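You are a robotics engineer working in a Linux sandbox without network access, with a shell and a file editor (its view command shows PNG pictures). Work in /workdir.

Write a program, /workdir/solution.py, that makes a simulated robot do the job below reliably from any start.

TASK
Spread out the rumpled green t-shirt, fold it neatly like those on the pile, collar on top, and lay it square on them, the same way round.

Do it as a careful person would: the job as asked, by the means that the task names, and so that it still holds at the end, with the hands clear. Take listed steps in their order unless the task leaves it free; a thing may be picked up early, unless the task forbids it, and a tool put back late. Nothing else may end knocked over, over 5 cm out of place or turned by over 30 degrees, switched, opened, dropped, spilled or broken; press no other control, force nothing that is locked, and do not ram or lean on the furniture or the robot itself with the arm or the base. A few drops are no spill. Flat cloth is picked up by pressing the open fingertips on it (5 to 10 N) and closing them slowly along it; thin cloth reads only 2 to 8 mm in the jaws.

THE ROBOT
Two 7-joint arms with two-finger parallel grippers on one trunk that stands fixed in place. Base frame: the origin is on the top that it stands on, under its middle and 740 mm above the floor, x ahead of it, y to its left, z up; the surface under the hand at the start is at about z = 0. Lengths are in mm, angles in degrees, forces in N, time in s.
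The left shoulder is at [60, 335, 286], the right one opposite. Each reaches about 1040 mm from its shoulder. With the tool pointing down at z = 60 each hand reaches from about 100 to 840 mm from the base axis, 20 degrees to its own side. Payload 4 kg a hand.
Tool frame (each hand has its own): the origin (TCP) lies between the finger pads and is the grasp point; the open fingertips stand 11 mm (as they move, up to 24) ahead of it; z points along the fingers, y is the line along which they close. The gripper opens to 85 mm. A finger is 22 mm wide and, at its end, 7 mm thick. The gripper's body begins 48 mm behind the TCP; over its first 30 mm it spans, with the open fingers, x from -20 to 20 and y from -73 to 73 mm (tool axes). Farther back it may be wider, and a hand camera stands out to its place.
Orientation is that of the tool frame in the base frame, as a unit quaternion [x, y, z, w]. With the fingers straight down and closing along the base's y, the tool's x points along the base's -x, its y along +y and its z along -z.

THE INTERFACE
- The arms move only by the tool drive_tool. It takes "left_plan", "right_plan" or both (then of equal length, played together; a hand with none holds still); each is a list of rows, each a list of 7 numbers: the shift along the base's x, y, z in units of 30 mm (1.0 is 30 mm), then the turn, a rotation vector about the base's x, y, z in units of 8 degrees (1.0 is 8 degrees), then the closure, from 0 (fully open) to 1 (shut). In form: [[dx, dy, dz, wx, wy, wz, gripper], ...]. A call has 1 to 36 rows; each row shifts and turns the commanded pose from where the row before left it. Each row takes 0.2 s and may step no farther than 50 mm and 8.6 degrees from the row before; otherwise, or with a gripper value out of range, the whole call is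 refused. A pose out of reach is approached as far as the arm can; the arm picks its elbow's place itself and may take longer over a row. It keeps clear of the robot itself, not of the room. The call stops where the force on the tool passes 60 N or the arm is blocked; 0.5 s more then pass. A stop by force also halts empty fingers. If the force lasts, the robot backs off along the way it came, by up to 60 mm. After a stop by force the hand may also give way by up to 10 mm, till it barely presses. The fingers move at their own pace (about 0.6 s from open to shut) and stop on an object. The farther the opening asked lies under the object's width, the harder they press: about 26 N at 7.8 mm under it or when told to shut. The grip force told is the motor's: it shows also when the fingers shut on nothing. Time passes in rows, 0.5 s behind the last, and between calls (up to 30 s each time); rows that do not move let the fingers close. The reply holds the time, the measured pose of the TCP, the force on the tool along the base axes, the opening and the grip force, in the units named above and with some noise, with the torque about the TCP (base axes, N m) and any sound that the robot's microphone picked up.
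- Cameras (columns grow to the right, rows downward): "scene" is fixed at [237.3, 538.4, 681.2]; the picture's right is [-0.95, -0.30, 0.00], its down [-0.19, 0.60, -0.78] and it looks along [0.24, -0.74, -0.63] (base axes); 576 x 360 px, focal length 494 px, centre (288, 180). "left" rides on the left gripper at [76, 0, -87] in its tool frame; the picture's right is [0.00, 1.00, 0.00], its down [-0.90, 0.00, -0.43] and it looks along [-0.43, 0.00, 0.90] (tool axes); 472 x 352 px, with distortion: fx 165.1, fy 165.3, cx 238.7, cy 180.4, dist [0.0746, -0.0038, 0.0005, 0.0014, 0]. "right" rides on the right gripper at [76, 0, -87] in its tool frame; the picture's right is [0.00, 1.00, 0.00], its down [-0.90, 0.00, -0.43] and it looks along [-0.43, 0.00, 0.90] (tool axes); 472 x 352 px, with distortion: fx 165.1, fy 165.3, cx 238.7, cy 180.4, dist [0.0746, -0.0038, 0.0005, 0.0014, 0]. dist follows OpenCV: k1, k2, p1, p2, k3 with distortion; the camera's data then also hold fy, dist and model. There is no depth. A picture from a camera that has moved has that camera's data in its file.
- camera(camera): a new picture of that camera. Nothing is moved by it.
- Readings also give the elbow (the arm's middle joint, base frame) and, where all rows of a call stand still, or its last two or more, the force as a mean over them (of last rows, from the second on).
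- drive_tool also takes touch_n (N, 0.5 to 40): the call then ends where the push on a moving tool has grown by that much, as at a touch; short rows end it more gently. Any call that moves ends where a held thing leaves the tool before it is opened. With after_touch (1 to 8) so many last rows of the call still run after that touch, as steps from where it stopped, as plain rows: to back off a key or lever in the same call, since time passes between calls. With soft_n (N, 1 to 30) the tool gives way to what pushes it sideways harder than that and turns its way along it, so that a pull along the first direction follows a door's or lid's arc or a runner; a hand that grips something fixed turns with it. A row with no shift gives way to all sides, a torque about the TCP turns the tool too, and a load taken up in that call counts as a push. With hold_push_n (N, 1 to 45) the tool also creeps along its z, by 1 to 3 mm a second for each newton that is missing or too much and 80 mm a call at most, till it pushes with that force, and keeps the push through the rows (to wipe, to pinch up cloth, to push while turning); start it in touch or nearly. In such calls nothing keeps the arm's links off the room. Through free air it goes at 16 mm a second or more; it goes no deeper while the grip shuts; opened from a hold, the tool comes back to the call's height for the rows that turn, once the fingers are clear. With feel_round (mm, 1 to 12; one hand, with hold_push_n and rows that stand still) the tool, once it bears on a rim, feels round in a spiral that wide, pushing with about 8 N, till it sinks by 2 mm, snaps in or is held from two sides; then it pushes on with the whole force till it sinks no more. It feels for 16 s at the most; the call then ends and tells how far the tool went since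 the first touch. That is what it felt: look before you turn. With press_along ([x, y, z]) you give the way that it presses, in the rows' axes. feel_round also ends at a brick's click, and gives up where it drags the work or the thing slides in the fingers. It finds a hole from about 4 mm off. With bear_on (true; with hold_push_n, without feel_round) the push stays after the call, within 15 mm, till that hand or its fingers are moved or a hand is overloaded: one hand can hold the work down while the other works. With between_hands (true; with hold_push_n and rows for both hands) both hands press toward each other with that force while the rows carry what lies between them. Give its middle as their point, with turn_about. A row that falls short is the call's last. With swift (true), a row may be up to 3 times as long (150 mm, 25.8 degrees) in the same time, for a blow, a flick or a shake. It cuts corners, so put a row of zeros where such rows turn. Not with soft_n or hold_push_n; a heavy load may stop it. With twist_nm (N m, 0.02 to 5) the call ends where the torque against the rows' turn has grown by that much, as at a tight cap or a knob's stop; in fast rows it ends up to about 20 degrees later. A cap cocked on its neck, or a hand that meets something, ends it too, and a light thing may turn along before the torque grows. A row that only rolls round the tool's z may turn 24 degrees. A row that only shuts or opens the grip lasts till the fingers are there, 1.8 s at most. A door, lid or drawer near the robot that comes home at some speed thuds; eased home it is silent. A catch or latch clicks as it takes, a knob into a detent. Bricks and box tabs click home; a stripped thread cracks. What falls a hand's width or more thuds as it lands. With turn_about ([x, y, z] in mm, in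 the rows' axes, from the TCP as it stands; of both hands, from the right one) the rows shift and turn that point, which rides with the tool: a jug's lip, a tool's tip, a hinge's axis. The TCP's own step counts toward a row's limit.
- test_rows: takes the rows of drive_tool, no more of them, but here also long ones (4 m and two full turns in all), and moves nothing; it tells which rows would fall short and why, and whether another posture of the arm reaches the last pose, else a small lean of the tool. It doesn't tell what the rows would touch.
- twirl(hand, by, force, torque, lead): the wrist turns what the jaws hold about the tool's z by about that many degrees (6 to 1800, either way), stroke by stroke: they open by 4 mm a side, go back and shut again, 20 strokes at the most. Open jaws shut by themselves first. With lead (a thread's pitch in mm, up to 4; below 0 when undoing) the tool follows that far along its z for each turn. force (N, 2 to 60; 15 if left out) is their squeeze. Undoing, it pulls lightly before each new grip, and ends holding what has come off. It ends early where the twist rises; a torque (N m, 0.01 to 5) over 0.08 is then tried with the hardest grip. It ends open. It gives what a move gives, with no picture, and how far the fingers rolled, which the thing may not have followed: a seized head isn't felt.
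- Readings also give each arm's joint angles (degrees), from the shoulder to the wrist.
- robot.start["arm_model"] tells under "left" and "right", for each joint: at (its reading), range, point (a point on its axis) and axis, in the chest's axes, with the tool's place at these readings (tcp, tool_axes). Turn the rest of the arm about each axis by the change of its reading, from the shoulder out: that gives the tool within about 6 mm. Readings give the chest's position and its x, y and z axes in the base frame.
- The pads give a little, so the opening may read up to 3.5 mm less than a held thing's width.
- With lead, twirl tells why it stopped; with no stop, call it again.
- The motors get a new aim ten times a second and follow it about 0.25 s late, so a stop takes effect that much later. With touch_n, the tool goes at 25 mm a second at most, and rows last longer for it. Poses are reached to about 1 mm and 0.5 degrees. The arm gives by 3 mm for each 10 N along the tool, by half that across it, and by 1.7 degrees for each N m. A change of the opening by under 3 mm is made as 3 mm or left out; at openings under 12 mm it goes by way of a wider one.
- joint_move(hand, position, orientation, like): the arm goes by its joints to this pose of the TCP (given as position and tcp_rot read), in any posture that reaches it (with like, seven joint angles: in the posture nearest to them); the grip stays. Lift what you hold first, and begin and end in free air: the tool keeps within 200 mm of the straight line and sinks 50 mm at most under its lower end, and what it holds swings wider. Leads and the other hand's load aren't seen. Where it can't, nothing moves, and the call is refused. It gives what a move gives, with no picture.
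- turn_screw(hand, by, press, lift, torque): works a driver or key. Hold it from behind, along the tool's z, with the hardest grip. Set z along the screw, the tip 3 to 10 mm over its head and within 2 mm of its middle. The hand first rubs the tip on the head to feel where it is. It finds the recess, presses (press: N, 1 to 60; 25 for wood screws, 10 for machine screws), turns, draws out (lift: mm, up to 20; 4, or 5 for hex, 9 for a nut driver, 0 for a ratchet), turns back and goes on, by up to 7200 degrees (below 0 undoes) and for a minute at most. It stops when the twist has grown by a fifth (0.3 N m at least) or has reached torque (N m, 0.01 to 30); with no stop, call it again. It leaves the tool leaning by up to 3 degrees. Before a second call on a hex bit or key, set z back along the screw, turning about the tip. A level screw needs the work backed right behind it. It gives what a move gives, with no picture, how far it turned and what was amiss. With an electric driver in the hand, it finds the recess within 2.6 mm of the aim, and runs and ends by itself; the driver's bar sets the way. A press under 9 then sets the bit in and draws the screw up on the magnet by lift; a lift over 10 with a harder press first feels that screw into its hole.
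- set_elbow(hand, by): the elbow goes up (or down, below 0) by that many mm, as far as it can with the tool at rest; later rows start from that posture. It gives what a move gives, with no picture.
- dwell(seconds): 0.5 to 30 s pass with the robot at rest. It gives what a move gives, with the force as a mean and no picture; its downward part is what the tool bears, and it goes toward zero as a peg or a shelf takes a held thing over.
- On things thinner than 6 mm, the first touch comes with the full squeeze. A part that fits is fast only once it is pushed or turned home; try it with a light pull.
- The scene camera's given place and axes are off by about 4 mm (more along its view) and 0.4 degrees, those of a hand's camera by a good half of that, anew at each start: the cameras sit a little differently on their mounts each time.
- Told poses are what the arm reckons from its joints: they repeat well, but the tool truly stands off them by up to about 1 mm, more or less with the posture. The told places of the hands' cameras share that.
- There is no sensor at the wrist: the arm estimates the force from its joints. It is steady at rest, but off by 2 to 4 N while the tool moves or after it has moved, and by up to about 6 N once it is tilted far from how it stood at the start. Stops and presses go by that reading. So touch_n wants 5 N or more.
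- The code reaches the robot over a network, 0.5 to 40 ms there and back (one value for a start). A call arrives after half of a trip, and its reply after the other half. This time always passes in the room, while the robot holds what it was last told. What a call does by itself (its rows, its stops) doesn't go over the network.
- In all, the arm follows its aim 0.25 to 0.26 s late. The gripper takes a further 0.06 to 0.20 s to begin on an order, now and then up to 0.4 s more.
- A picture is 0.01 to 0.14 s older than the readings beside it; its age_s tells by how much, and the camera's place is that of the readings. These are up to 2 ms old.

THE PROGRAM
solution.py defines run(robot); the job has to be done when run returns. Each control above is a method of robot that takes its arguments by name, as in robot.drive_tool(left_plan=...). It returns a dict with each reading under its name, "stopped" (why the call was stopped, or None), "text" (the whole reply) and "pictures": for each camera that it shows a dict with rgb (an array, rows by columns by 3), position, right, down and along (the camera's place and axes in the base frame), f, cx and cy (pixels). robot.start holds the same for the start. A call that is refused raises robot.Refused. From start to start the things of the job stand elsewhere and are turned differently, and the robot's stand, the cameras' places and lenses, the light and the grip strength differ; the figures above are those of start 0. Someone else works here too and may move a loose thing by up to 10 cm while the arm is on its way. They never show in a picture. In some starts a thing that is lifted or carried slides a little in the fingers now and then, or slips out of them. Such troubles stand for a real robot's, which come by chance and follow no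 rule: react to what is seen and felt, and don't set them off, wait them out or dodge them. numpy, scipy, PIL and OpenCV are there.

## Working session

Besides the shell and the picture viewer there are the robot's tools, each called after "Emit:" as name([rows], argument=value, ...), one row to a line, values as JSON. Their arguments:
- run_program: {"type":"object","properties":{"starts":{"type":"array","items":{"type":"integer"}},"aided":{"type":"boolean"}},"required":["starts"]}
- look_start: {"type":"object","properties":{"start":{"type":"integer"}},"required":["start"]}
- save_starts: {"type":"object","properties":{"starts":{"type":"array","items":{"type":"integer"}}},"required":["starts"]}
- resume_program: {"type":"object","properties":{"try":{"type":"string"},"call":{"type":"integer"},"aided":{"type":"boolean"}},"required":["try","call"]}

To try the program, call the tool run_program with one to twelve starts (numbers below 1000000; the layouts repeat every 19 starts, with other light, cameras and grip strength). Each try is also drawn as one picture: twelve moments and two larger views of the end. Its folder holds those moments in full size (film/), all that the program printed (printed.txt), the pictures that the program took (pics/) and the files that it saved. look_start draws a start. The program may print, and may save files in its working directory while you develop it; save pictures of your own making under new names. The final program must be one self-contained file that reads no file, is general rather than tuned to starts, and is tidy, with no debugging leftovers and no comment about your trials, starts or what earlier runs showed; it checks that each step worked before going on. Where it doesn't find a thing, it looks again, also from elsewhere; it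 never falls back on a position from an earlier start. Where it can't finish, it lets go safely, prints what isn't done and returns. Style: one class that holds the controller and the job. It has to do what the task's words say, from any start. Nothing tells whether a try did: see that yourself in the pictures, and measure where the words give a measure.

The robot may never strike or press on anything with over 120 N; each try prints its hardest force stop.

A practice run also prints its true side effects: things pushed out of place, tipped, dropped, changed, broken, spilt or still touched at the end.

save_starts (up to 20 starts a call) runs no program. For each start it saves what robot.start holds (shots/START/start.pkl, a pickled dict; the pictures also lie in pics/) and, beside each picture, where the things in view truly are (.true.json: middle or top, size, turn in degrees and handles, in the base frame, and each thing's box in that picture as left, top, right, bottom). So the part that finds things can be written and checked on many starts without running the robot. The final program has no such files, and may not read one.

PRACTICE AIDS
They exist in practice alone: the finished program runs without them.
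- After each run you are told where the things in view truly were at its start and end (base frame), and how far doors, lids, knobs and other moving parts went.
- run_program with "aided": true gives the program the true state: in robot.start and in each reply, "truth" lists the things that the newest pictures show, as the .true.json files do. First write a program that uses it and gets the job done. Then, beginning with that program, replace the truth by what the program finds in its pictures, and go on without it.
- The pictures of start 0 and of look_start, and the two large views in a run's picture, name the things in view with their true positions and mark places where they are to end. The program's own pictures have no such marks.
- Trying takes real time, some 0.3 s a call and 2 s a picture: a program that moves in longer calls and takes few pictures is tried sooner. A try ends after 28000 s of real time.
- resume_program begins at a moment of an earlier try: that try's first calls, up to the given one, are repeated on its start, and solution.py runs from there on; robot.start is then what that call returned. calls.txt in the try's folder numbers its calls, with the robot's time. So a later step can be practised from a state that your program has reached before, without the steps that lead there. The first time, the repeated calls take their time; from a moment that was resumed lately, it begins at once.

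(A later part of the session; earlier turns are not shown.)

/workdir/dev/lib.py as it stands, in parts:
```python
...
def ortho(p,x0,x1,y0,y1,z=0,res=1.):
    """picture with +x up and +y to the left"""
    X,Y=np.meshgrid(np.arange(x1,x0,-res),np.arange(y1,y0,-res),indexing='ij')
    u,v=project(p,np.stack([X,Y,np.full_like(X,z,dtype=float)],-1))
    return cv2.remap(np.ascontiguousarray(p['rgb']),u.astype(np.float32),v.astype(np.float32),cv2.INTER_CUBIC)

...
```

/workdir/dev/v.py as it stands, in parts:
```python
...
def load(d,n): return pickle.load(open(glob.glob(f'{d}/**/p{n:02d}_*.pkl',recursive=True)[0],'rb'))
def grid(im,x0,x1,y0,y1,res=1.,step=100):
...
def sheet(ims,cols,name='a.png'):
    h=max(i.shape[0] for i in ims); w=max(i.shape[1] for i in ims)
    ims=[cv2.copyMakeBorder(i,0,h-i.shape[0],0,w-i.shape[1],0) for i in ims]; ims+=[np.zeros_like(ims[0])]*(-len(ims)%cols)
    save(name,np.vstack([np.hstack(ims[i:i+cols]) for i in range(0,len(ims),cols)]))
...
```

View /workdir/dev/a.png

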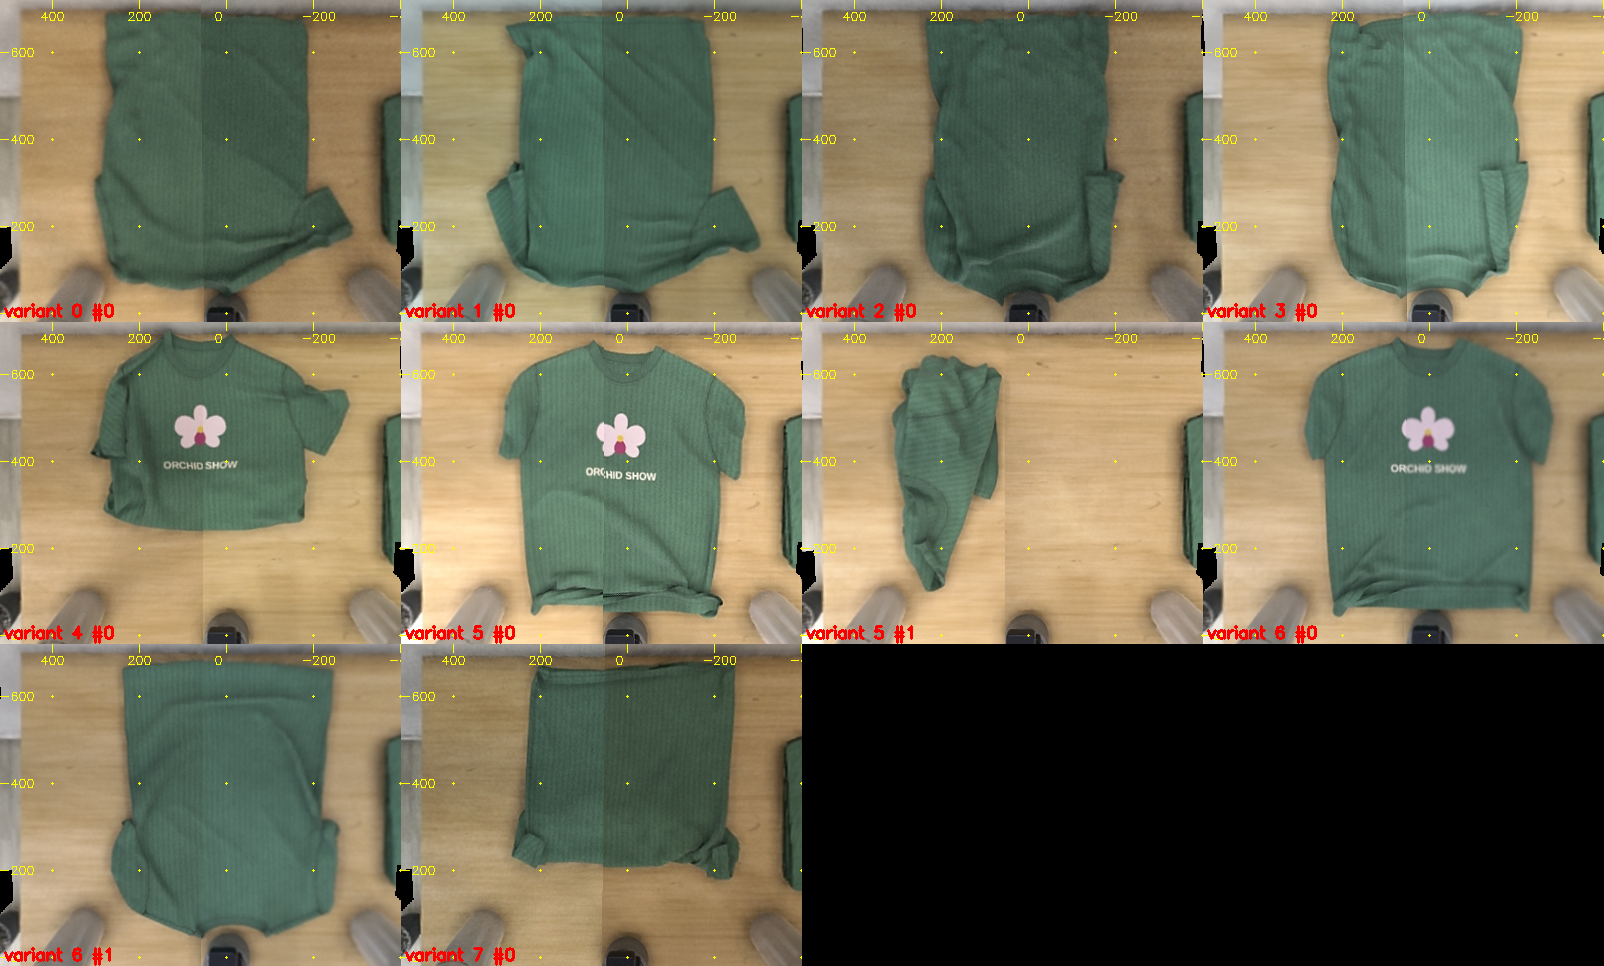

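```bash
cd /workdir; ls; ls dev; cat solution.py
```

```text
dev
pics
runs
shots
solution.py
start0
__pycache__
a.png
ex.py
lib.py
mo.py
ov0.png
ov1.png
ov2.png
ov3.png
v.py
import sys; sys.path.insert(0,'/workdir/dev')
from ex import *
def run(robot):
    m=Mo(robot); k=claim('b'); print('variant',k)
    if k in(0,1): hold2(m,(375,-155),415,70,-95-45*k,57,33); lay_back(m,415,95,70)
    if k in(2,3): hold2(m,(505,-48),280,0,-95-45*(k-2),45+45*(k-2),45); lay_back(m,280,90)
    if k==4: hold2(m,(375,-155),415,70,-80,57,33); lay_x(m,415,100,625,z0=650,drop=70)
    if k in(5,6):
        hem_hold(m); lay_x(m,410,620,75,z0=700); m.look(); reflip(m,210,610,35*(k-5))
    if k==7:
        hem_hold(m); lay_x(m,410,70,670,z0=700)
    m.look(); print(shirt(m)['lies_open']); m.done()
```

```bash
cd /workdir/dev; cat lib.py; cat mo.py
```

```text
import numpy as np, cv2, pickle, time
from scipy.spatial.transform import Rotation as Rot
DOWN = Rot.from_quat([0,1,0,0])
def ori(yaw=0., pitch=0., roll=0.):
    """tool down; pitch>0 swings the fingers toward -x (camera looks straight down at 25.6); then yaw about z"""
    return Rot.from_euler('z',yaw,degrees=True)*Rot.from_euler('y',pitch,degrees=True)*Rot.from_euler('x',roll,degrees=True)*DOWN
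class Bot:
    def __init__(s, robot):
        s.r=robot; s.last=robot.start; s.g={h:(0. if robot.start[h+'_width']>80 else (1. if robot.start[h+'_width']<12 else 1-robot.start[h+'_width']/85)) for h in('left','right')}; s.n=0; s.log=[]
    def pos(s,h): return np.array(s.last[h+'_position'],float)
    def rot(s,h): return Rot.from_quat(s.last[h+'_tcp_rot'])
    def drive(s,**k):
        t=time.time(); t0=s.last['t']; r=s.r.drive_tool(**k); s.last=r; s.log.append(f"{r['t']-t0:.1f}/{time.time()-t:.0f}")
        if r['stopped']: print('STOP',r['stopped'][:110])
        return r
    def path(s, left=None, right=None, step=45., turn=8., **k):
        """left/right: list of (pos, rot or None, grip or None) waypoints, same count"""
        way={h:w for h,w in (('left',left),('right',right)) if w is not None}
        cur={h:(s.pos(h),s.rot(h)) for h in way}; rows={h:[] for h in way}
        for i in range(len(next(iter(way.values())))):
            seg={}; n=1
            for h in way:
                p,R,g=(list(way[h][i])+[None,None])[:3]
                p=cur[h][0] if p is None else np.array(p,float); R=cur[h][1] if R is None else R
                dp=p-cur[h][0]; dr=np.degrees((R*cur[h][1].inv()).as_rotvec())
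                n=max(n,int(np.ceil(np.linalg.norm(dp)/step)),int(np.ceil(np.linalg.norm(dr)/turn)))
                g0=s.g[h]
                if g is not None: s.g[h]=g
                seg[h]=(dp,dr,g0,s.g[h]); cur[h]=(p,R)
            for h,(dp,dr,g0,g1) in seg.items():
                for j in range(n): rows[h].append([*(dp/n/30),*(dr/n/8),float(g0+(g1-g0)*(j+1)/n)])
        N=len(next(iter(rows.values())))
        for a in range(0,N,36):
            r=s.drive(**{h+'_plan':[[float(x) for x in q] for q in rows[h][a:a+36]] for h in rows},**k)
            if r['stopped']: break
        return r
    def go(s,left=None,right=None,**k):
        return s.path(left=None if left is None else [left], right=None if right is None else [right],**k)
    def pic(s,c,tag=''):
        r=s.r.camera(camera=c); p=r['pictures'][c]
        pickle.dump({'pic':p,'truth':r.get('truth')},open(f'p{s.n:02d}_{c}{tag}.pkl','wb')); s.n+=1
        return p
    def show(s,tag=''):
        L=s.last
        print(tag,'t',L['t'],*[f"{h[0]}: p{L[h+'_position']} F{L[h+'_contact_force']} w{L[h+'_width']} g{L[h+'_grasp_force']}" for h in('left','right')])
def project(p,P):
    d=np.asarray(P,float)-p['position']; z=d@p['along']; zz=np.maximum(z,1e-3); x=d@p['right']/zz; y=d@p['down']/zz
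    ok=z>10
    if 'dist' in p:
        k1,k2,p1,p2,k3=p['dist']; r2=x*x+y*y; ok&=r2<4; q=1+k1*r2+k2*r2**2+k3*r2**3
        x,y=x*q+2*p1*x*y+p2*(r2+2*x*x), y*q+p1*(r2+2*y*y)+2*p2*x*y
    return np.where(ok,p['f']*x+p['cx'],-1e3),np.where(ok,p.get('fy',p['f'])*y+p['cy'],-1e3)
def ortho(p,x0,x1,y0,y1,z=0,res=1.):
    """picture with +x up and +y to the left"""
    X,Y=np.meshgrid(np.arange(x1,x0,-res),np.arange(y1,y0,-res),indexing='ij')
    u,v=project(p,np.stack([X,Y,np.full_like(X,z,dtype=float)],-1))
    return cv2.remap(np.ascontiguousarray(p['rgb']),u.astype(np.float32),v.astype(np.float32),cv2.INTER_CUBIC)

def lean(az, tilt, yaw=0.):
    """wrist leaning toward azimuth az by tilt; yaw about the vertical first"""
    a=np.radians(az)
    return Rot.from_rotvec(np.radians(tilt)*np.array([-np.sin(a),np.cos(a),0]))*ori(yaw)
def squeeze(b, hs, push=7., nrows=4, wait=3):
    plan={}
    for h in hs:
        g=b.g[h]
        plan[h+'_plan']=[[0,0,0,0,0,0,g]]*wait+[[0.004*(-1)**i,0,0,0,0,0,g+(1-g)*(i+1)/nrows] for i in range(nrows)]+[[0,0,0,0,0,0,1]]
        b.g[h]=1.
    r=b.drive(**plan,hold_push_n=push); b.show('shut'); return r
def shirt(b):
    for t in b.last.get('truth',[]):
        if 'own_corners' in t: return t
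def tr(b):
    t=shirt(b)
    if t: print('   ',np.array(t['own_corners']+[t['neck']]).astype(int).tolist(),t['lies_open'],t['top_z'])
def which(robot):
    p=np.array(robot.start['left_position']+robot.start['right_position'])
    d=[np.linalg.norm(p-np.array((lambda s:s['left_position']+s['right_position'])(pickle.load(open(f'/workdir/shots/{i}/start.pkl','rb'))))) for i in range(19)]
    return int(np.argmin(d))
def rumple_frame(b):
    T=shirt(b); a0=complex(598,60); b0=complex(339,-225); a=complex(*T['neck'][:2]); c=complex(*T['own_corners'][2][:2])
    k=(c-a)/(b0-a0); k/=abs(k)
    def f(x,y):
        z=a+k*(complex(x,y)-a0); return np.array([z.real,z.imag])
    return f,np.degrees(np.angle(k))
def extra(r):
    return [l for l in r['text'].split('\n') if not l.startswith(('t:','left_','right_','chest','left joints','right joints'))]
def tool(az, tilt, flip=False):
    """wrist leans toward azimuth az, closing axis horizontal; camera on the upper side unless flip"""
    return Rot.from_euler('z',az,degrees=True)*Rot.from_euler('y',tilt,degrees=True)*Rot.from_euler('z',0 if flip else 180,degrees=True)*DOWN
def test(b,left=None,right=None):
    plan={}
    for h,w in (('left',left),('right',right)):
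        if w is None: continue
        p0,R0=b.pos(h),b.rot(h); rows=[]
        for p,R in w:
            R=R0 if R is None else R
            rows.append([*((np.array(p)-p0)/30),*(np.degrees((R*R0.inv()).as_rotvec())/8),b.g[h]]); p0,R0=np.array(p,float),R
        plan[h+'_plan']=[[float(x) for x in q] for q in rows]
    try: r=b.r.test_rows(**plan); return r
    except Exception as e: return {'text':'REFUSED '+str(e)}
import numpy as np, cv2, pickle, time, os
from scipy.spatial.transform import Rotation as Rot
from lib import project, ortho, shirt, tr, rumple_frame, which
DOWN=Rot.from_quat([0,1,0,0]); HANDS=('left','right'); SIDE={'left':1,'right':-1}
def unit(a): a=np.radians(a); return np.array([np.cos(a),np.sin(a)])
def az(v): return np.degrees(np.arctan2(v[1],v[0]))
def attitude(lean,yaw): return Rot.from_rotvec([-lean[1],lean[0],0],degrees=True)*Rot.from_euler('z',yaw,degrees=True)*DOWN
def claim(tag):
    os.makedirs('/tmp/claims',exist_ok=True)
    for i in range(99):
        try: os.close(os.open(f'/tmp/claims/{tag}_{i}',os.O_CREAT|os.O_EXCL)); return i
        except FileExistsError: pass
class Mo:
    def __init__(s,robot,wall=695.):
        s.r=robot; s.last=robot.start; s.n=0; s.wall=wall; s.log=[]; s.q={}; s.t0=time.time()
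        for h in HANDS:
            s.q[h]=np.array([0,0,0,0,0,0,robot.start[h+'_width'] if robot.start[h+'_width']>10 else 0.]); s.q[h][5]=0; s.sync(h,True)
    def sync(s,h,first=False):
        R=Rot.from_quat(s.last[h+'_tcp_rot']); up=-R.apply([0,0,1]); t=np.degrees(np.arccos(np.clip(up[2],-1,1)))
        lean=t*up[:2]/max(np.linalg.norm(up[:2]),1e-9); yaw=az(-(attitude(lean,0)*DOWN.inv()).inv().apply(R.apply([1,0,0]))[:2])
        ref=s.q[h][5]
        if first: ref=az(np.array(s.last[h+'_position'][:2])-[60,335*SIDE[h]])+SIDE[h]*(165-s.last[h+'_joint angles'][6])
        s.q[h][:6]=[*s.last[h+'_position'],*lean,yaw+360*round((ref-yaw)/360)]
    def stance(s,h,p,axis=None,bias=(0,0)):
        g=np.arange(-85,86,2.5)
        L=np.stack(np.meshgrid(g,g),-1).reshape(-1,2) if axis is None else g[abs(g)<=50,None]*unit(axis)
        t=np.linalg.norm(L,axis=1)+1e-9; up=np.c_[L/t[:,None]*np.sin(np.radians(t))[:,None],np.cos(np.radians(t))]
        W=np.asarray(p,float)+310*up; v=W-[60,335*SIDE[h],286]; d=np.linalg.norm(v,axis=1); e=v/d[:,None]
        n=np.array([0,0,1])-e*e[:,2:]; n/=np.linalg.norm(n,axis=1)[:,None]+1e-9
        a=(420**2-314**2+d*d)/(2*d); E=e*a[:,None]+n*np.sqrt(np.maximum(420**2-a*a,0))[:,None]
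        bend=np.degrees(np.arccos(np.clip(np.sum((E-v)*up,1)/np.linalg.norm(E-v,axis=1),-1,1)))
        pen=np.maximum(0,285-np.linalg.norm(v[:,:2],axis=1))+np.maximum(0,d-685)+5*np.maximum(0,bend-103)+2*np.maximum(0,W[:,0]+95-s.wall)+5*np.maximum(0,t-85)
        return L[np.argmin(np.linalg.norm(L-bias,axis=1)+2*pen)]
    def best_yaw(s,h,p,pleat,shift=0):
        mid=az(np.asarray(p[:2])-[60,335*SIDE[h]])+SIDE[h]*165+shift
        return pleat+180*round((mid-pleat)/180)
    def pose(s,h,p,yaw=None,w=None,lean=None,axis=None,bias=(0,0)):
        if lean is None: lean=s.stance(h,p,axis,bias)
        return np.array([*p,*lean,np.nan if yaw is None else yaw,np.nan if w is None else w],float)
    def drive(s,**k):
        t0=s.last['t']; r=s.r.drive_tool(**k); s.last=r; s.log.append(round(r['t']-t0,1))
        if r['stopped']: print('STOP',r['stopped'][:100])
        return r
    def move(s,*way,step=45.,turn=8.,**k):
        """way: dicts hand->7-vector (nan = keep)"""
        hs=[h for h in HANDS if any(h in w for w in way)]; seq={h:[s.q[h].copy()] for h in hs}
        for w in way:
            tgt={h:np.where(np.isnan(w[h]),seq[h][-1],w[h]) if h in w else seq[h][-1] for h in hs}; n=1
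            for h in hs:
                d=tgt[h]-seq[h][-1]; n=max(n,np.linalg.norm(d[:3])/w.get('step',step),np.linalg.norm(d[3:5])/turn+abs(d[5])/turn if np.linalg.norm(d[3:5])>1e-6 else abs(d[5])/(22 if not k.get('swift') else 24))
            n=int(np.ceil(n-1e-6))
            for h in hs: a=seq[h][-1]; seq[h]+=[a+(tgt[h]-a)*(j+1)/n for j in range(n)]
        N=len(seq[hs[0]])-1
        for a in range(0,N,36):
            b=min(N,a+36); plan={}
            for h in hs:
                plan[h+'_plan']=[[float(x) for x in (*(v[:3]-u[:3])/30,*(attitude(v[3:5],v[5])*attitude(u[3:5],u[5]).inv()).as_rotvec(degrees=True)/8,np.clip(1-v[6]/85,0,1))] for u,v in zip(seq[h][a:b],seq[h][a+1:b+1])]
            r=s.drive(**plan,**k); bad=bool(r['stopped'])
            for h in hs:
                s.q[h]=seq[h][b].copy(); e=np.linalg.norm(s.q[h][:3]-r[h+'_position']); ea=np.degrees((attitude(s.q[h][3:5],s.q[h][5])*Rot.from_quat(r[h+'_tcp_rot']).inv()).magnitude())
                if e>15 or ea>6: bad=True; print('SHORT',h[0],s.q[h][:6].astype(int).tolist(),np.array(r[h+'_position']).astype(int).tolist(),round(ea))
            if bad:
                print([l.replace('out of reach, approached as far as the arm can','')[:110] for l in r['text'].split('\n') if 'short' in l])
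                for h in hs: s.sync(h)
                return False
        return True
    def at(s,h,**k):
        q=np.full(7,np.nan)
        if 'z' in k: q[2]=k['z']
        if 'dz' in k: q[2]=s.q[h][2]+k['dz']
        if 'w' in k: q[6]=k['w']
        if 'yaw' in k: q[5]=k['yaw']
        return q
    def pinch(s,pts,w=45.,push=9.,z0=38.,hover=110.,rows=4):
        """pts: hand -> (xy, pleat azimuth[, bias[, yaw shift]])"""
        P={}
        for h,a in pts.items():
            xy,pl=a[:2]; bias=a[2] if len(a)>2 else (0,0)
            P[h]=s.pose(h,[*xy,z0],s.best_yaw(h,xy,pl,a[3] if len(a)>3 else 0),w,axis=pl,bias=bias)
        mid={h:np.r_[(s.q[h][:3]+P[h][:3])/2+[0,0,30],s.q[h][3:5],P[h][5],w] for h in P}
        for h in P: mid[h][2]=max(mid[h][2],hover)
        spin=[{h:np.r_[[np.nan]*5,P[h][5],w] for h in P}] if all(np.linalg.norm(s.q[h][3:5])<1e-6 for h in P) else []
        if not s.move(*spin,{h:P[h]+[0,0,hover-z0,0,0,0,0] for h in P},P): return False
        g=1-w/85; plan=[[0,0,0,0,0,0,g]]*5+[[0,0,0,0,0,0,g+(1-g)*(i+1)/rows] for i in range(rows)]
        r=s.drive(**{h+'_plan':plan for h in P},hold_push_n=push,press_along=[0,0,-1])
        for h in P: s.q[h][2]=r[h+'_position'][2]-2; s.q[h][6]=0
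        print('pinch',s.log[-1],*[f"{h[0]} z{r[h+'_position'][2]} F{r[h+'_contact_force'][2]} w{r[h+'_width']}" for h in P]); return True
    def widths(s): return [s.last[h+'_width'] for h in HANDS]
    def pic(s,c,tag=''):
        r=s.r.camera(camera=c); p=r['pictures'][c]
        pickle.dump({'pic':p,'truth':r.get('truth')},open(f'p{s.n:02d}_{c}{tag}.pkl','wb')); s.n+=1
        return p
    def look(s,x=370,y=55,z=450):
        s.move({h:np.array([x,y+190*SIDE[h],z,-4,0,90*SIDE[h],85.]) for h in HANDS})
        s.pic('left'); s.pic('right')
    def done(s): print('real',int(time.time()-s.t0))
```

```bash
cd /workdir/dev; cat ex.py; cat v.py
```

```text
from mo import *
def hem_hold(m):
    f,a=rumple_frame(m)
    m.pinch({'left':(f(279,-12),a,-18*unit(a)),'right':(f(405,-62),a,18*unit(a))},w=36,z0=44)
    yl,yr=m.q['left'][5],m.q['right'][5]
    m.move({'left':m.pose('left',[*f(275,10),150],bias=(-15,15)),'right':m.pose('right',[*f(385,-90),170],bias=(15,-15))},
           {'left':m.pose('left',[330,190,330]),'right':m.pose('right',[330,-190,330])},
           {'left':m.pose('left',[380,195,720]),'right':m.pose('right',[380,-195,720])})
def shoulder_hold(m,right,left,span,drop=0,w=36):
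    f,a=rumple_frame(m)
    m.pinch({'left':(f(*left),a+95,22*unit(a+95)),'right':(f(*right),a+45,-22*unit(a+45))},w=w,z0=38)
    c=f(500,20)
    m.move({'left':m.pose('left',[*f(*left),110],bias=(0,22)),'right':m.pose('right',[*f(*right),110],bias=(-10,-20))},
           {'left':m.pose('left',[440,c[1]+span/2,300],bias=(0,12)),'right':m.pose('right',[440,c[1]-span/2,300-drop],bias=(0,-12))},
           {'left':m.pose('left',[400,span/2,700],bias=(0,12)),'right':m.pose('right',[400,-span/2,700-drop],bias=(0,-12))})
def pair(m,c,z,head,span,drop=0,dyaw=None,bias=12,**k):
    """hands on a line through c; head = azimuth from right hand to left hand"""
    out={}
    for h in HANDS:
        o=SIDE[h]*unit(head); p=np.asarray(c,float)+o*span/2+(drop*np.array(k.get('back',(0,0))) if h=='right' else 0)
        out[h]=m.pose(h,[*p,z-(drop if h=='right' and 'back' not in k else 0)],None if dyaw is None else m.q[h][5]+dyaw,bias=bias*o)
    return out
def let_go(m,w=45,hs=HANDS):
    m.move({h:m.at(h,w=w) for h in hs},{},{h:m.at(h,dz=90) for h in hs})
def lay_y(m,span,x0=410,y0=-290,y1=390,z0=700,drop=0):
    m.move(pair(m,(400,-100),z0,45,span,drop,-45),pair(m,(x0,y0),z0,0,span,drop,-90))
    m.move(pair(m,(x0,y0+(y1-y0)*.3),z0*.66,0,span,drop),pair(m,(x0,y0+(y1-y0)*.65),z0*.33,0,span,drop,back=(0,-.6)),pair(m,(x0,y1),36,0,span,drop,back=(0,-1)),step=40); print(m.widths())
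    let_go(m)
def lay_x(m,span,xa,xb,y=0,z0=700,drop=0):
    m.move(pair(m,(xa,y),z0,90,span,drop))
    m.move(pair(m,(xa+(xb-xa)*.35,y),z0*.62,90,span,drop),pair(m,(xa+(xb-xa)*.7,y),z0*.3,90,span,drop,back=(-.6,0)),pair(m,(xb,y),36,90,span,drop,back=(-1,0)),step=40); print(m.widths())
    let_go(m)
def frame(m):
    T=shirt(m); C=np.array(T['own_corners'])[:,:2]; hem=C[:2].mean(0); u=np.array(T['neck'][:2])-hem
    l=C[0]-C[1]; l/=np.linalg.norm(l); u-=l*(u@l); u/=np.linalg.norm(u)
    return (lambda lat,v: hem+u*(v+680)+np.array([-u[1],u[0]])*lat),u
def under_fold(m,sgn,lift=215,back=170,over=20,w=40,half=143):
    F,u=frame(m); d=sgn*np.array([-u[1],u[0]]); pts=sorted([F(sgn*half,-75),F(sgn*half,-650)],key=lambda p:-p[1]); P=dict(zip(HANDS,pts))
    m.pinch({h:(P[h],az(u)) for h in HANDS},w=w)
    e=(pts[0]-pts[1]); e/=np.linalg.norm(e)
    W=lambda o,z:{h:m.pose(h,[*(P[h]+d*o+SIDE[h]*e*4),z]) for h in HANDS}
    m.move(W(-20,100),W(-back,lift+24),{},{},step=35); m.pic('scene'); print(m.widths())
    m.move(W(over,32),step=25); let_go(m,w)
def top_fold(m,sgn,half=143,w=40):
    F,u=frame(m); d=sgn*np.array([-u[1],u[0]]); pts=sorted([(F(sgn*195,-655),195),(F(sgn*270,-220),270)],key=lambda p:-p[0][1]); P=dict(zip(HANDS,pts))
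    m.pinch({h:(P[h][0],az(u)) for h in HANDS},w=w)
    W=lambda a:{h:m.pose(h,[*(P[h][0]-d*(P[h][1]-half)*(1-np.cos(a))),34+(P[h][1]-half)*.85*np.sin(a)]) for h in HANDS}
    m.move(*[W(np.pi*k/5) for k in range(1,6)],step=30); print(m.widths()); let_go(m,w)

def hold2(m,right,span,drop,dl,dr,ra):
    f,a=rumple_frame(m); left=(485,83)
    m.pinch({'left':(f(*left),a+5,-15*unit(a+5)),'right':(f(*right),a+ra,-22*unit(a+ra),0)},w=40,z0=38)
    yl,yr=m.q['left'][5],m.q['right'][5]; c=f(500,20)
    m.move({'left':m.pose('left',[*f(*left),110],bias=(-15,0)),'right':m.pose('right',[*f(*right),110],bias=(-10,-20))},
           {'left':m.pose('left',[470,c[1]+span/2,300],yl+dl,bias=(-8,8)),'right':m.pose('right',[470,c[1]-span/2,300-drop],yr+dr,bias=(-8,-8))},
           pair(m,(450,0),690,90,span,drop,bias=8))
def lay_back(m,span,x1,drop=0,z0=660,y=0):
    xa=m.wall-30
    m.move(pair(m,(xa-40,y),z0+20,90,span,drop,bias=5),pair(m,(xa,y),z0-30,90,span,drop,bias=5),{})
    m.move(pair(m,(xa+(x1-xa)*.3,y),z0*.65,90,span,drop,bias=5),pair(m,(xa+(x1-xa)*.67,y),z0*.32,90,span,drop,back=(.6,0),bias=5),pair(m,(x1,y),38,90,span,drop,back=(1,0),bias=0),step=40); print(m.widths())
    let_go(m,35)
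def reflip(m,lat,x,extra):
    m.pinch({h:((x,10+SIDE[h]*lat),SIDE[h]*115,(0,0)) for h in HANDS},w=40,z0=50)
    y={h:m.q[h][5]-SIDE[h]*(25+extra) for h in HANDS}
    m.move({h:m.pose(h,[560,SIDE[h]*(lat-3),200],y[h]) for h in HANDS},pair(m,(480,0),690,90,2*lat-6,bias=5))
    lay_back(m,2*lat-6,110,z0=630)
import sys; sys.path.insert(0,'/workdir/dev')
from lib import *
import glob
def load(d,n): return pickle.load(open(glob.glob(f'{d}/**/p{n:02d}_*.pkl',recursive=True)[0],'rb'))
def grid(im,x0,x1,y0,y1,res=1.,step=100):
    im=im.copy()
    for x in range(int(np.ceil(x0/step))*step,int(x1)+1,step):
        r=int((x1-x)/res); cv2.line(im,(0,r),(8,r),(255,255,0),1); cv2.putText(im,str(x),(10,r+4),0,.4,(255,255,0),1)
        for y in range(int(np.ceil(y0/step))*step,int(y1)+1,step):
            cv2.circle(im,(int((y1-y)/res),r),1,(255,255,0),-1)
    for y in range(int(np.ceil(y0/step))*step,int(y1)+1,step):
        c=int((y1-y)/res); cv2.line(im,(c,0),(c,8),(255,255,0),1); cv2.putText(im,str(y),(c-12,20),0,.4,(255,255,0),1)
    return im
def save(name,im): cv2.imwrite('/workdir/dev/'+name,im[...,::-1])
def mosaic(pics,B=(-20,720,-400,520),z=5,res=2.):
    x0,x1,y0,y1=B; X,Y=np.meshgrid(np.arange(x1,x0,-res),np.arange(y1,y0,-res),indexing='ij'); P=np.stack([X,Y,np.full_like(X,z,dtype=float)],-1)
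    best=np.full(X.shape,-1e9); out=np.zeros(X.shape+(3,),np.uint8)
    for p in pics:
        u,v=project(p,P); im=ortho(p,*B,z,res)
        m=np.ones((352,472),np.uint8); cv2.fillPoly(m,[np.array([[0,275],[128,238],[168,202],[188,202],[188,235],[170,285],[200,290],[285,290],[312,285],[294,235],[294,200],[314,200],[354,238],[472,275],[472,352],[0,352]])],0)
        ok=cv2.remap(m,u.astype(np.float32),v.astype(np.float32),cv2.INTER_NEAREST)>0
        sc=np.where(ok,-np.linalg.norm(P[...,:2]-p['position'][:2],axis=-1),-1e9); sel=sc>best; out[sel]=im[sel]; best[sel]=sc[sel]
    return out
def looks(d):
    fs=sorted(glob.glob(d+'/p*_left*.pkl')); out=[]
    for f in fs:
        n=int(f.split('/')[-1][1:3]); g=glob.glob(f'{d}/p{n+1:02d}_right*.pkl')
        if g: out.append([pickle.load(open(x,'rb'))['pic'] for x in (f,g[0])])
    return out
def sheet(ims,cols,name='a.png'):
    h=max(i.shape[0] for i in ims); w=max(i.shape[1] for i in ims)
    ims=[cv2.copyMakeBorder(i,0,h-i.shape[0],0,w-i.shape[1],0) for i in ims]; ims+=[np.zeros_like(ims[0])]*(-len(ims)%cols)
    save(name,np.vstack([np.hstack(ims[i:i+cols]) for i in range(0,len(ims),cols)]))
def label(im,t):
    im=np.ascontiguousarray(im); cv2.putText(im,t,(4,im.shape[0]-6),0,.55,(255,0,0),2); return im
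def allsheet(run,cols=4,res=2.3,B=(-20,720,-400,520)):
    ims=[]
    for d in sorted(glob.glob(f'/workdir/runs/{run}_*'),key=lambda d:open(d+'/printed.txt').read()[:12]):
        v=open(d+'/printed.txt').read().split('\n')[0][-10:]
        for i,ps in enumerate(looks(d)): ims.append(label(grid(mosaic(ps,B,res=res),*B,res,200),f'{v} #{i}'))
    sheet(ims,cols)
```

View /workdir/dev/a.png

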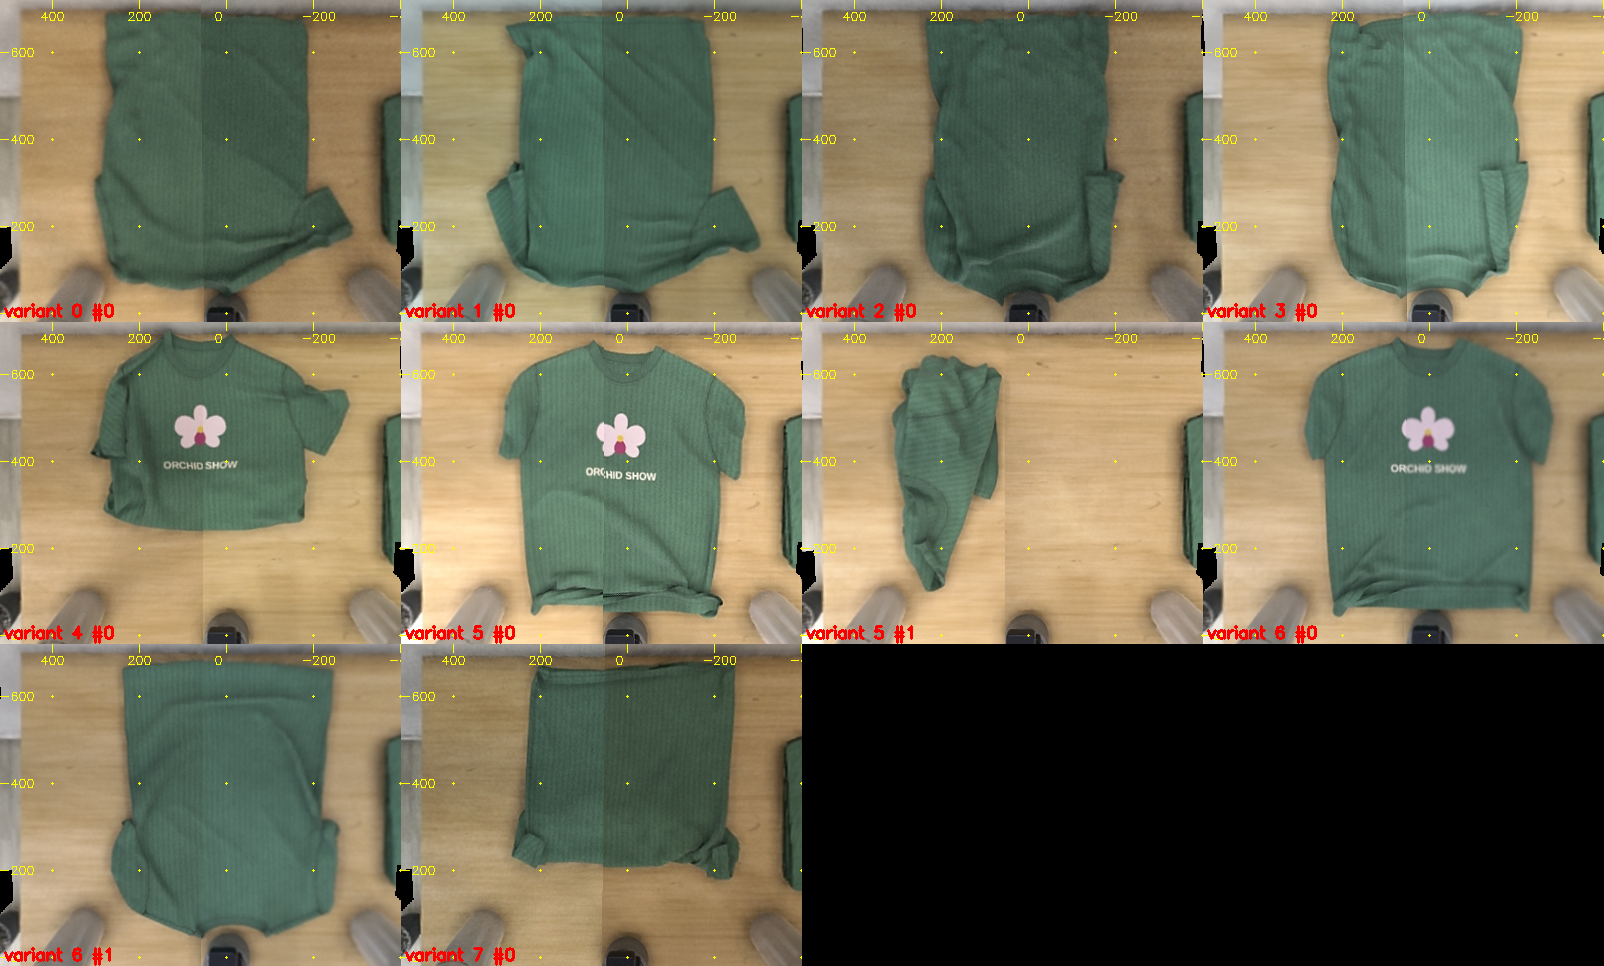

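```bash
cd /workdir; ls runs; ls runs/008_start0 runs/008_start0/*; cat shots/0/pics/*scene*.true.json 2>/dev/null | head -80; nproc; free -g
```

```text
002_start0
003_start0
004_start0
004_start11
004_start12
004_start18
005_start0
005_start1
005_start10
005_start12
005_start2
005_start3
005_start4
005_start5
005_start6
005_start7
005_start8
005_start9
006_start0
007_start0
007_start114
007_start133
007_start19
007_start38
007_start57
007_start76
007_start95
008_start0
008_start114
008_start133
008_start19
008_start38
008_start57
008_start76
008_start95
runs/008_start0/calls.txt
runs/008_start0/film.png
runs/008_start0/p00_left.pkl
runs/008_start0/p01_right.pkl
runs/008_start0/printed.txt
runs/008_start0/solution.py

runs/008_start0:
calls.txt
film
film.png
p00_left.pkl
p01_right.pkl
pics
printed.txt
solution.py

runs/008_start0/film:
00_0s.png
01_0s.png
02_6s.png
03_6s.png
04_6s.png
05_16s.png
06_16s.png
07_24s.png
08_24s.png
09_24s.png
10_29s.png
11_29s.png

runs/008_start0/pics:
000_left.json
000_left.png
000_right.json
000_right.png
000_scene.json
000_scene.png
011_left.json
011_left.png
012_right.json
012_right.png
{"time_s": 0.0, "things": [{"name": "green t-shirt", "centre": [368.0, 57.0, 9.0], "corners": [[376.0, 293.0, 30.0], [155.0, -22.0, 12.0], [314.0, -234.0, 2.0], [612.0, 88.0, 8.0]], "top_z": 62.0, "own_corners": [[257.0, -39.0, 10.0], [419.0, -54.0, 38.0], [339.0, -225.0, 1.0], [268.0, 67.0, 7.0]], "lies_open": 0.39, "neck": [598.0, 60.0, 2.0], "box": [160, 205, 439, 360]}, {"name": "folded green t-shirt", "centre": [345.0, -491.0, 29.0], "size": [286.0, 372.0, 20.0], "yaw": -89.0, "tilt": 0, "foot_top_z": [20.0, 39.0], "box": [297, 90, 454, 173]}, {"name": "folded green t-shirt", "centre": [363.0, -498.0, 9.0], "size": [286.0, 372.0, 20.0], "yaw": -91.0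, "tilt": 0, "foot_top_z": [-4.0, 22.0], "box": [295, 107, 442, 180]}]}2
               total        used        free      shared  buff/cache   available
Mem:               3           0           3           0           0           3
Swap:              0           0           0
```

```bash
cd /workdir/dev; ls ../shots/0 ../shots/0/pics ../runs/00[2-5]_start0; cat > t.py <<'E'
from v import *
ims=[]
for f in sorted(glob.glob('/workdir/runs/00[234]_start0/p*.pkl')):
    p=pickle.load(open(f,'rb'))['pic']; print(f,np.round(p['position']),np.round(p['along'],2))
E
python3 t.py
```

```text
../runs/002_start0:
calls.txt
film
film.png
p00_left.pkl
p01_right.pkl
p02_scene.pkl
p03_left.pkl
p04_right.pkl
p05_left.pkl
p06_left.pkl
p07_left.pkl
pics
printed.txt
solution.py

../runs/003_start0:
calls.txt
film
film.png
p00_right.pkl
p01_left.pkl
p02_right.pkl
p03_scene.pkl
p04_right.pkl
p05_scene.pkl
p06_left.pkl
pics
printed.txt
solution.py

../runs/004_start0:
calls.txt
film
film.png
p00_scene.pkl
p01_left.pkl
pics
printed.txt
solution.py

../runs/005_start0:
calls.txt
film
film.png
p00_right.pkl
p01_right.pkl
p02_right.pkl
pics
printed.txt
solution.py

../shots/0:
pics
start.pkl

../shots/0/pics:
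000_left.json
000_left.png
000_left.true.json
000_right.json
000_right.png
000_right.true.json
000_scene.json
000_scene.png
000_scene.true.json
/workdir/runs/002_start0/p00_left.pkl [278.  61. 523.] [ 0.18  0.   -0.98]
/workdir/runs/002_start0/p01_right.pkl [ 290. -479.  484.] [ 0.18  0.   -0.98]
/workdir/runs/002_start0/p02_scene.pkl [237. 538. 681.] [ 0.24 -0.74 -0.63]
/workdir/runs/002_start0/p03_left.pkl [378. 120. 278.] [ 0.1 -0.  -1. ]
/workdir/runs/002_start0/p04_right.pkl [ 388. -490.  288.] [ 0.1 -0.  -1. ]
/workdir/runs/002_start0/p05_left.pkl [359. -79. 278.] [ 0.09 -0.   -1.  ]
/workdir/runs/002_start0/p06_left.pkl [488.  14. 253.] [ 0.08 -0.   -1.  ]
/workdir/runs/002_start0/p07_left.pkl [257.   1. 278.] [ 0.1  -0.   -0.99]
/workdir/runs/003_start0/p00_right.pkl [ 330. -358.  287.] [ 0.    0.83 -0.56]
/workdir/runs/003_start0/p01_left.pkl [197. -20. 182.] [ 0.44  0.   -0.9 ]
/workdir/runs/003_start0/p02_right.pkl [ 330. -358.  287.] [ 0.    0.82 -0.57]
/workdir/runs/003_start0/p03_scene.pkl [237. 538. 681.] [ 0.24 -0.74 -0.63]
/workdir/runs/003_start0/p04_right.pkl [ 330. -358.  287.] [ 0.    0.82 -0.57]
/workdir/runs/003_start0/p05_scene.pkl [237. 538. 681.] [ 0.24 -0.74 -0.63]
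/workdir/runs/003_start0/p06_left.pkl [279. 101. 523.] [ 0.18 -0.   -0.98]
/workdir/runs/004_start0/p00_scene.pkl [237. 538. 681.] [ 0.24 -0.74 -0.63]
/workdir/runs/004_start0/p01_left.pkl [277.  30. 553.] [ 0.19  0.   -0.98]
```

View /workdir/start0/pics/000_scene.png

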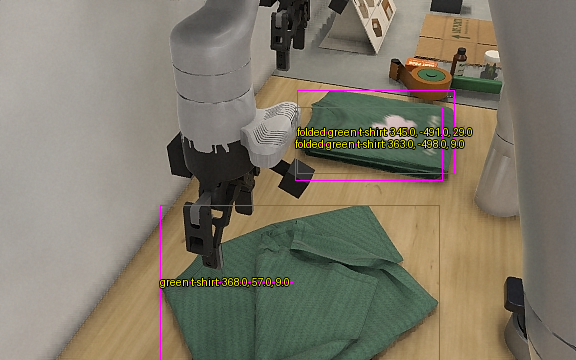

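```bash
cd /workdir/dev; cat > t.py <<'E'
from v import *
d='/workdir/runs/002_start0'
B=(100,700,-300,350)
a=grid(ortho(load(d,0)['pic'],*B,15,.8),*B,.8)
B2=(130,600,-700,-300)
b=grid(ortho(load(d,4)['pic'],*B2,39,.65),*B2,.65)
sheet([a,b],2)
E
python3 t.py
```

```text
(no output)
```

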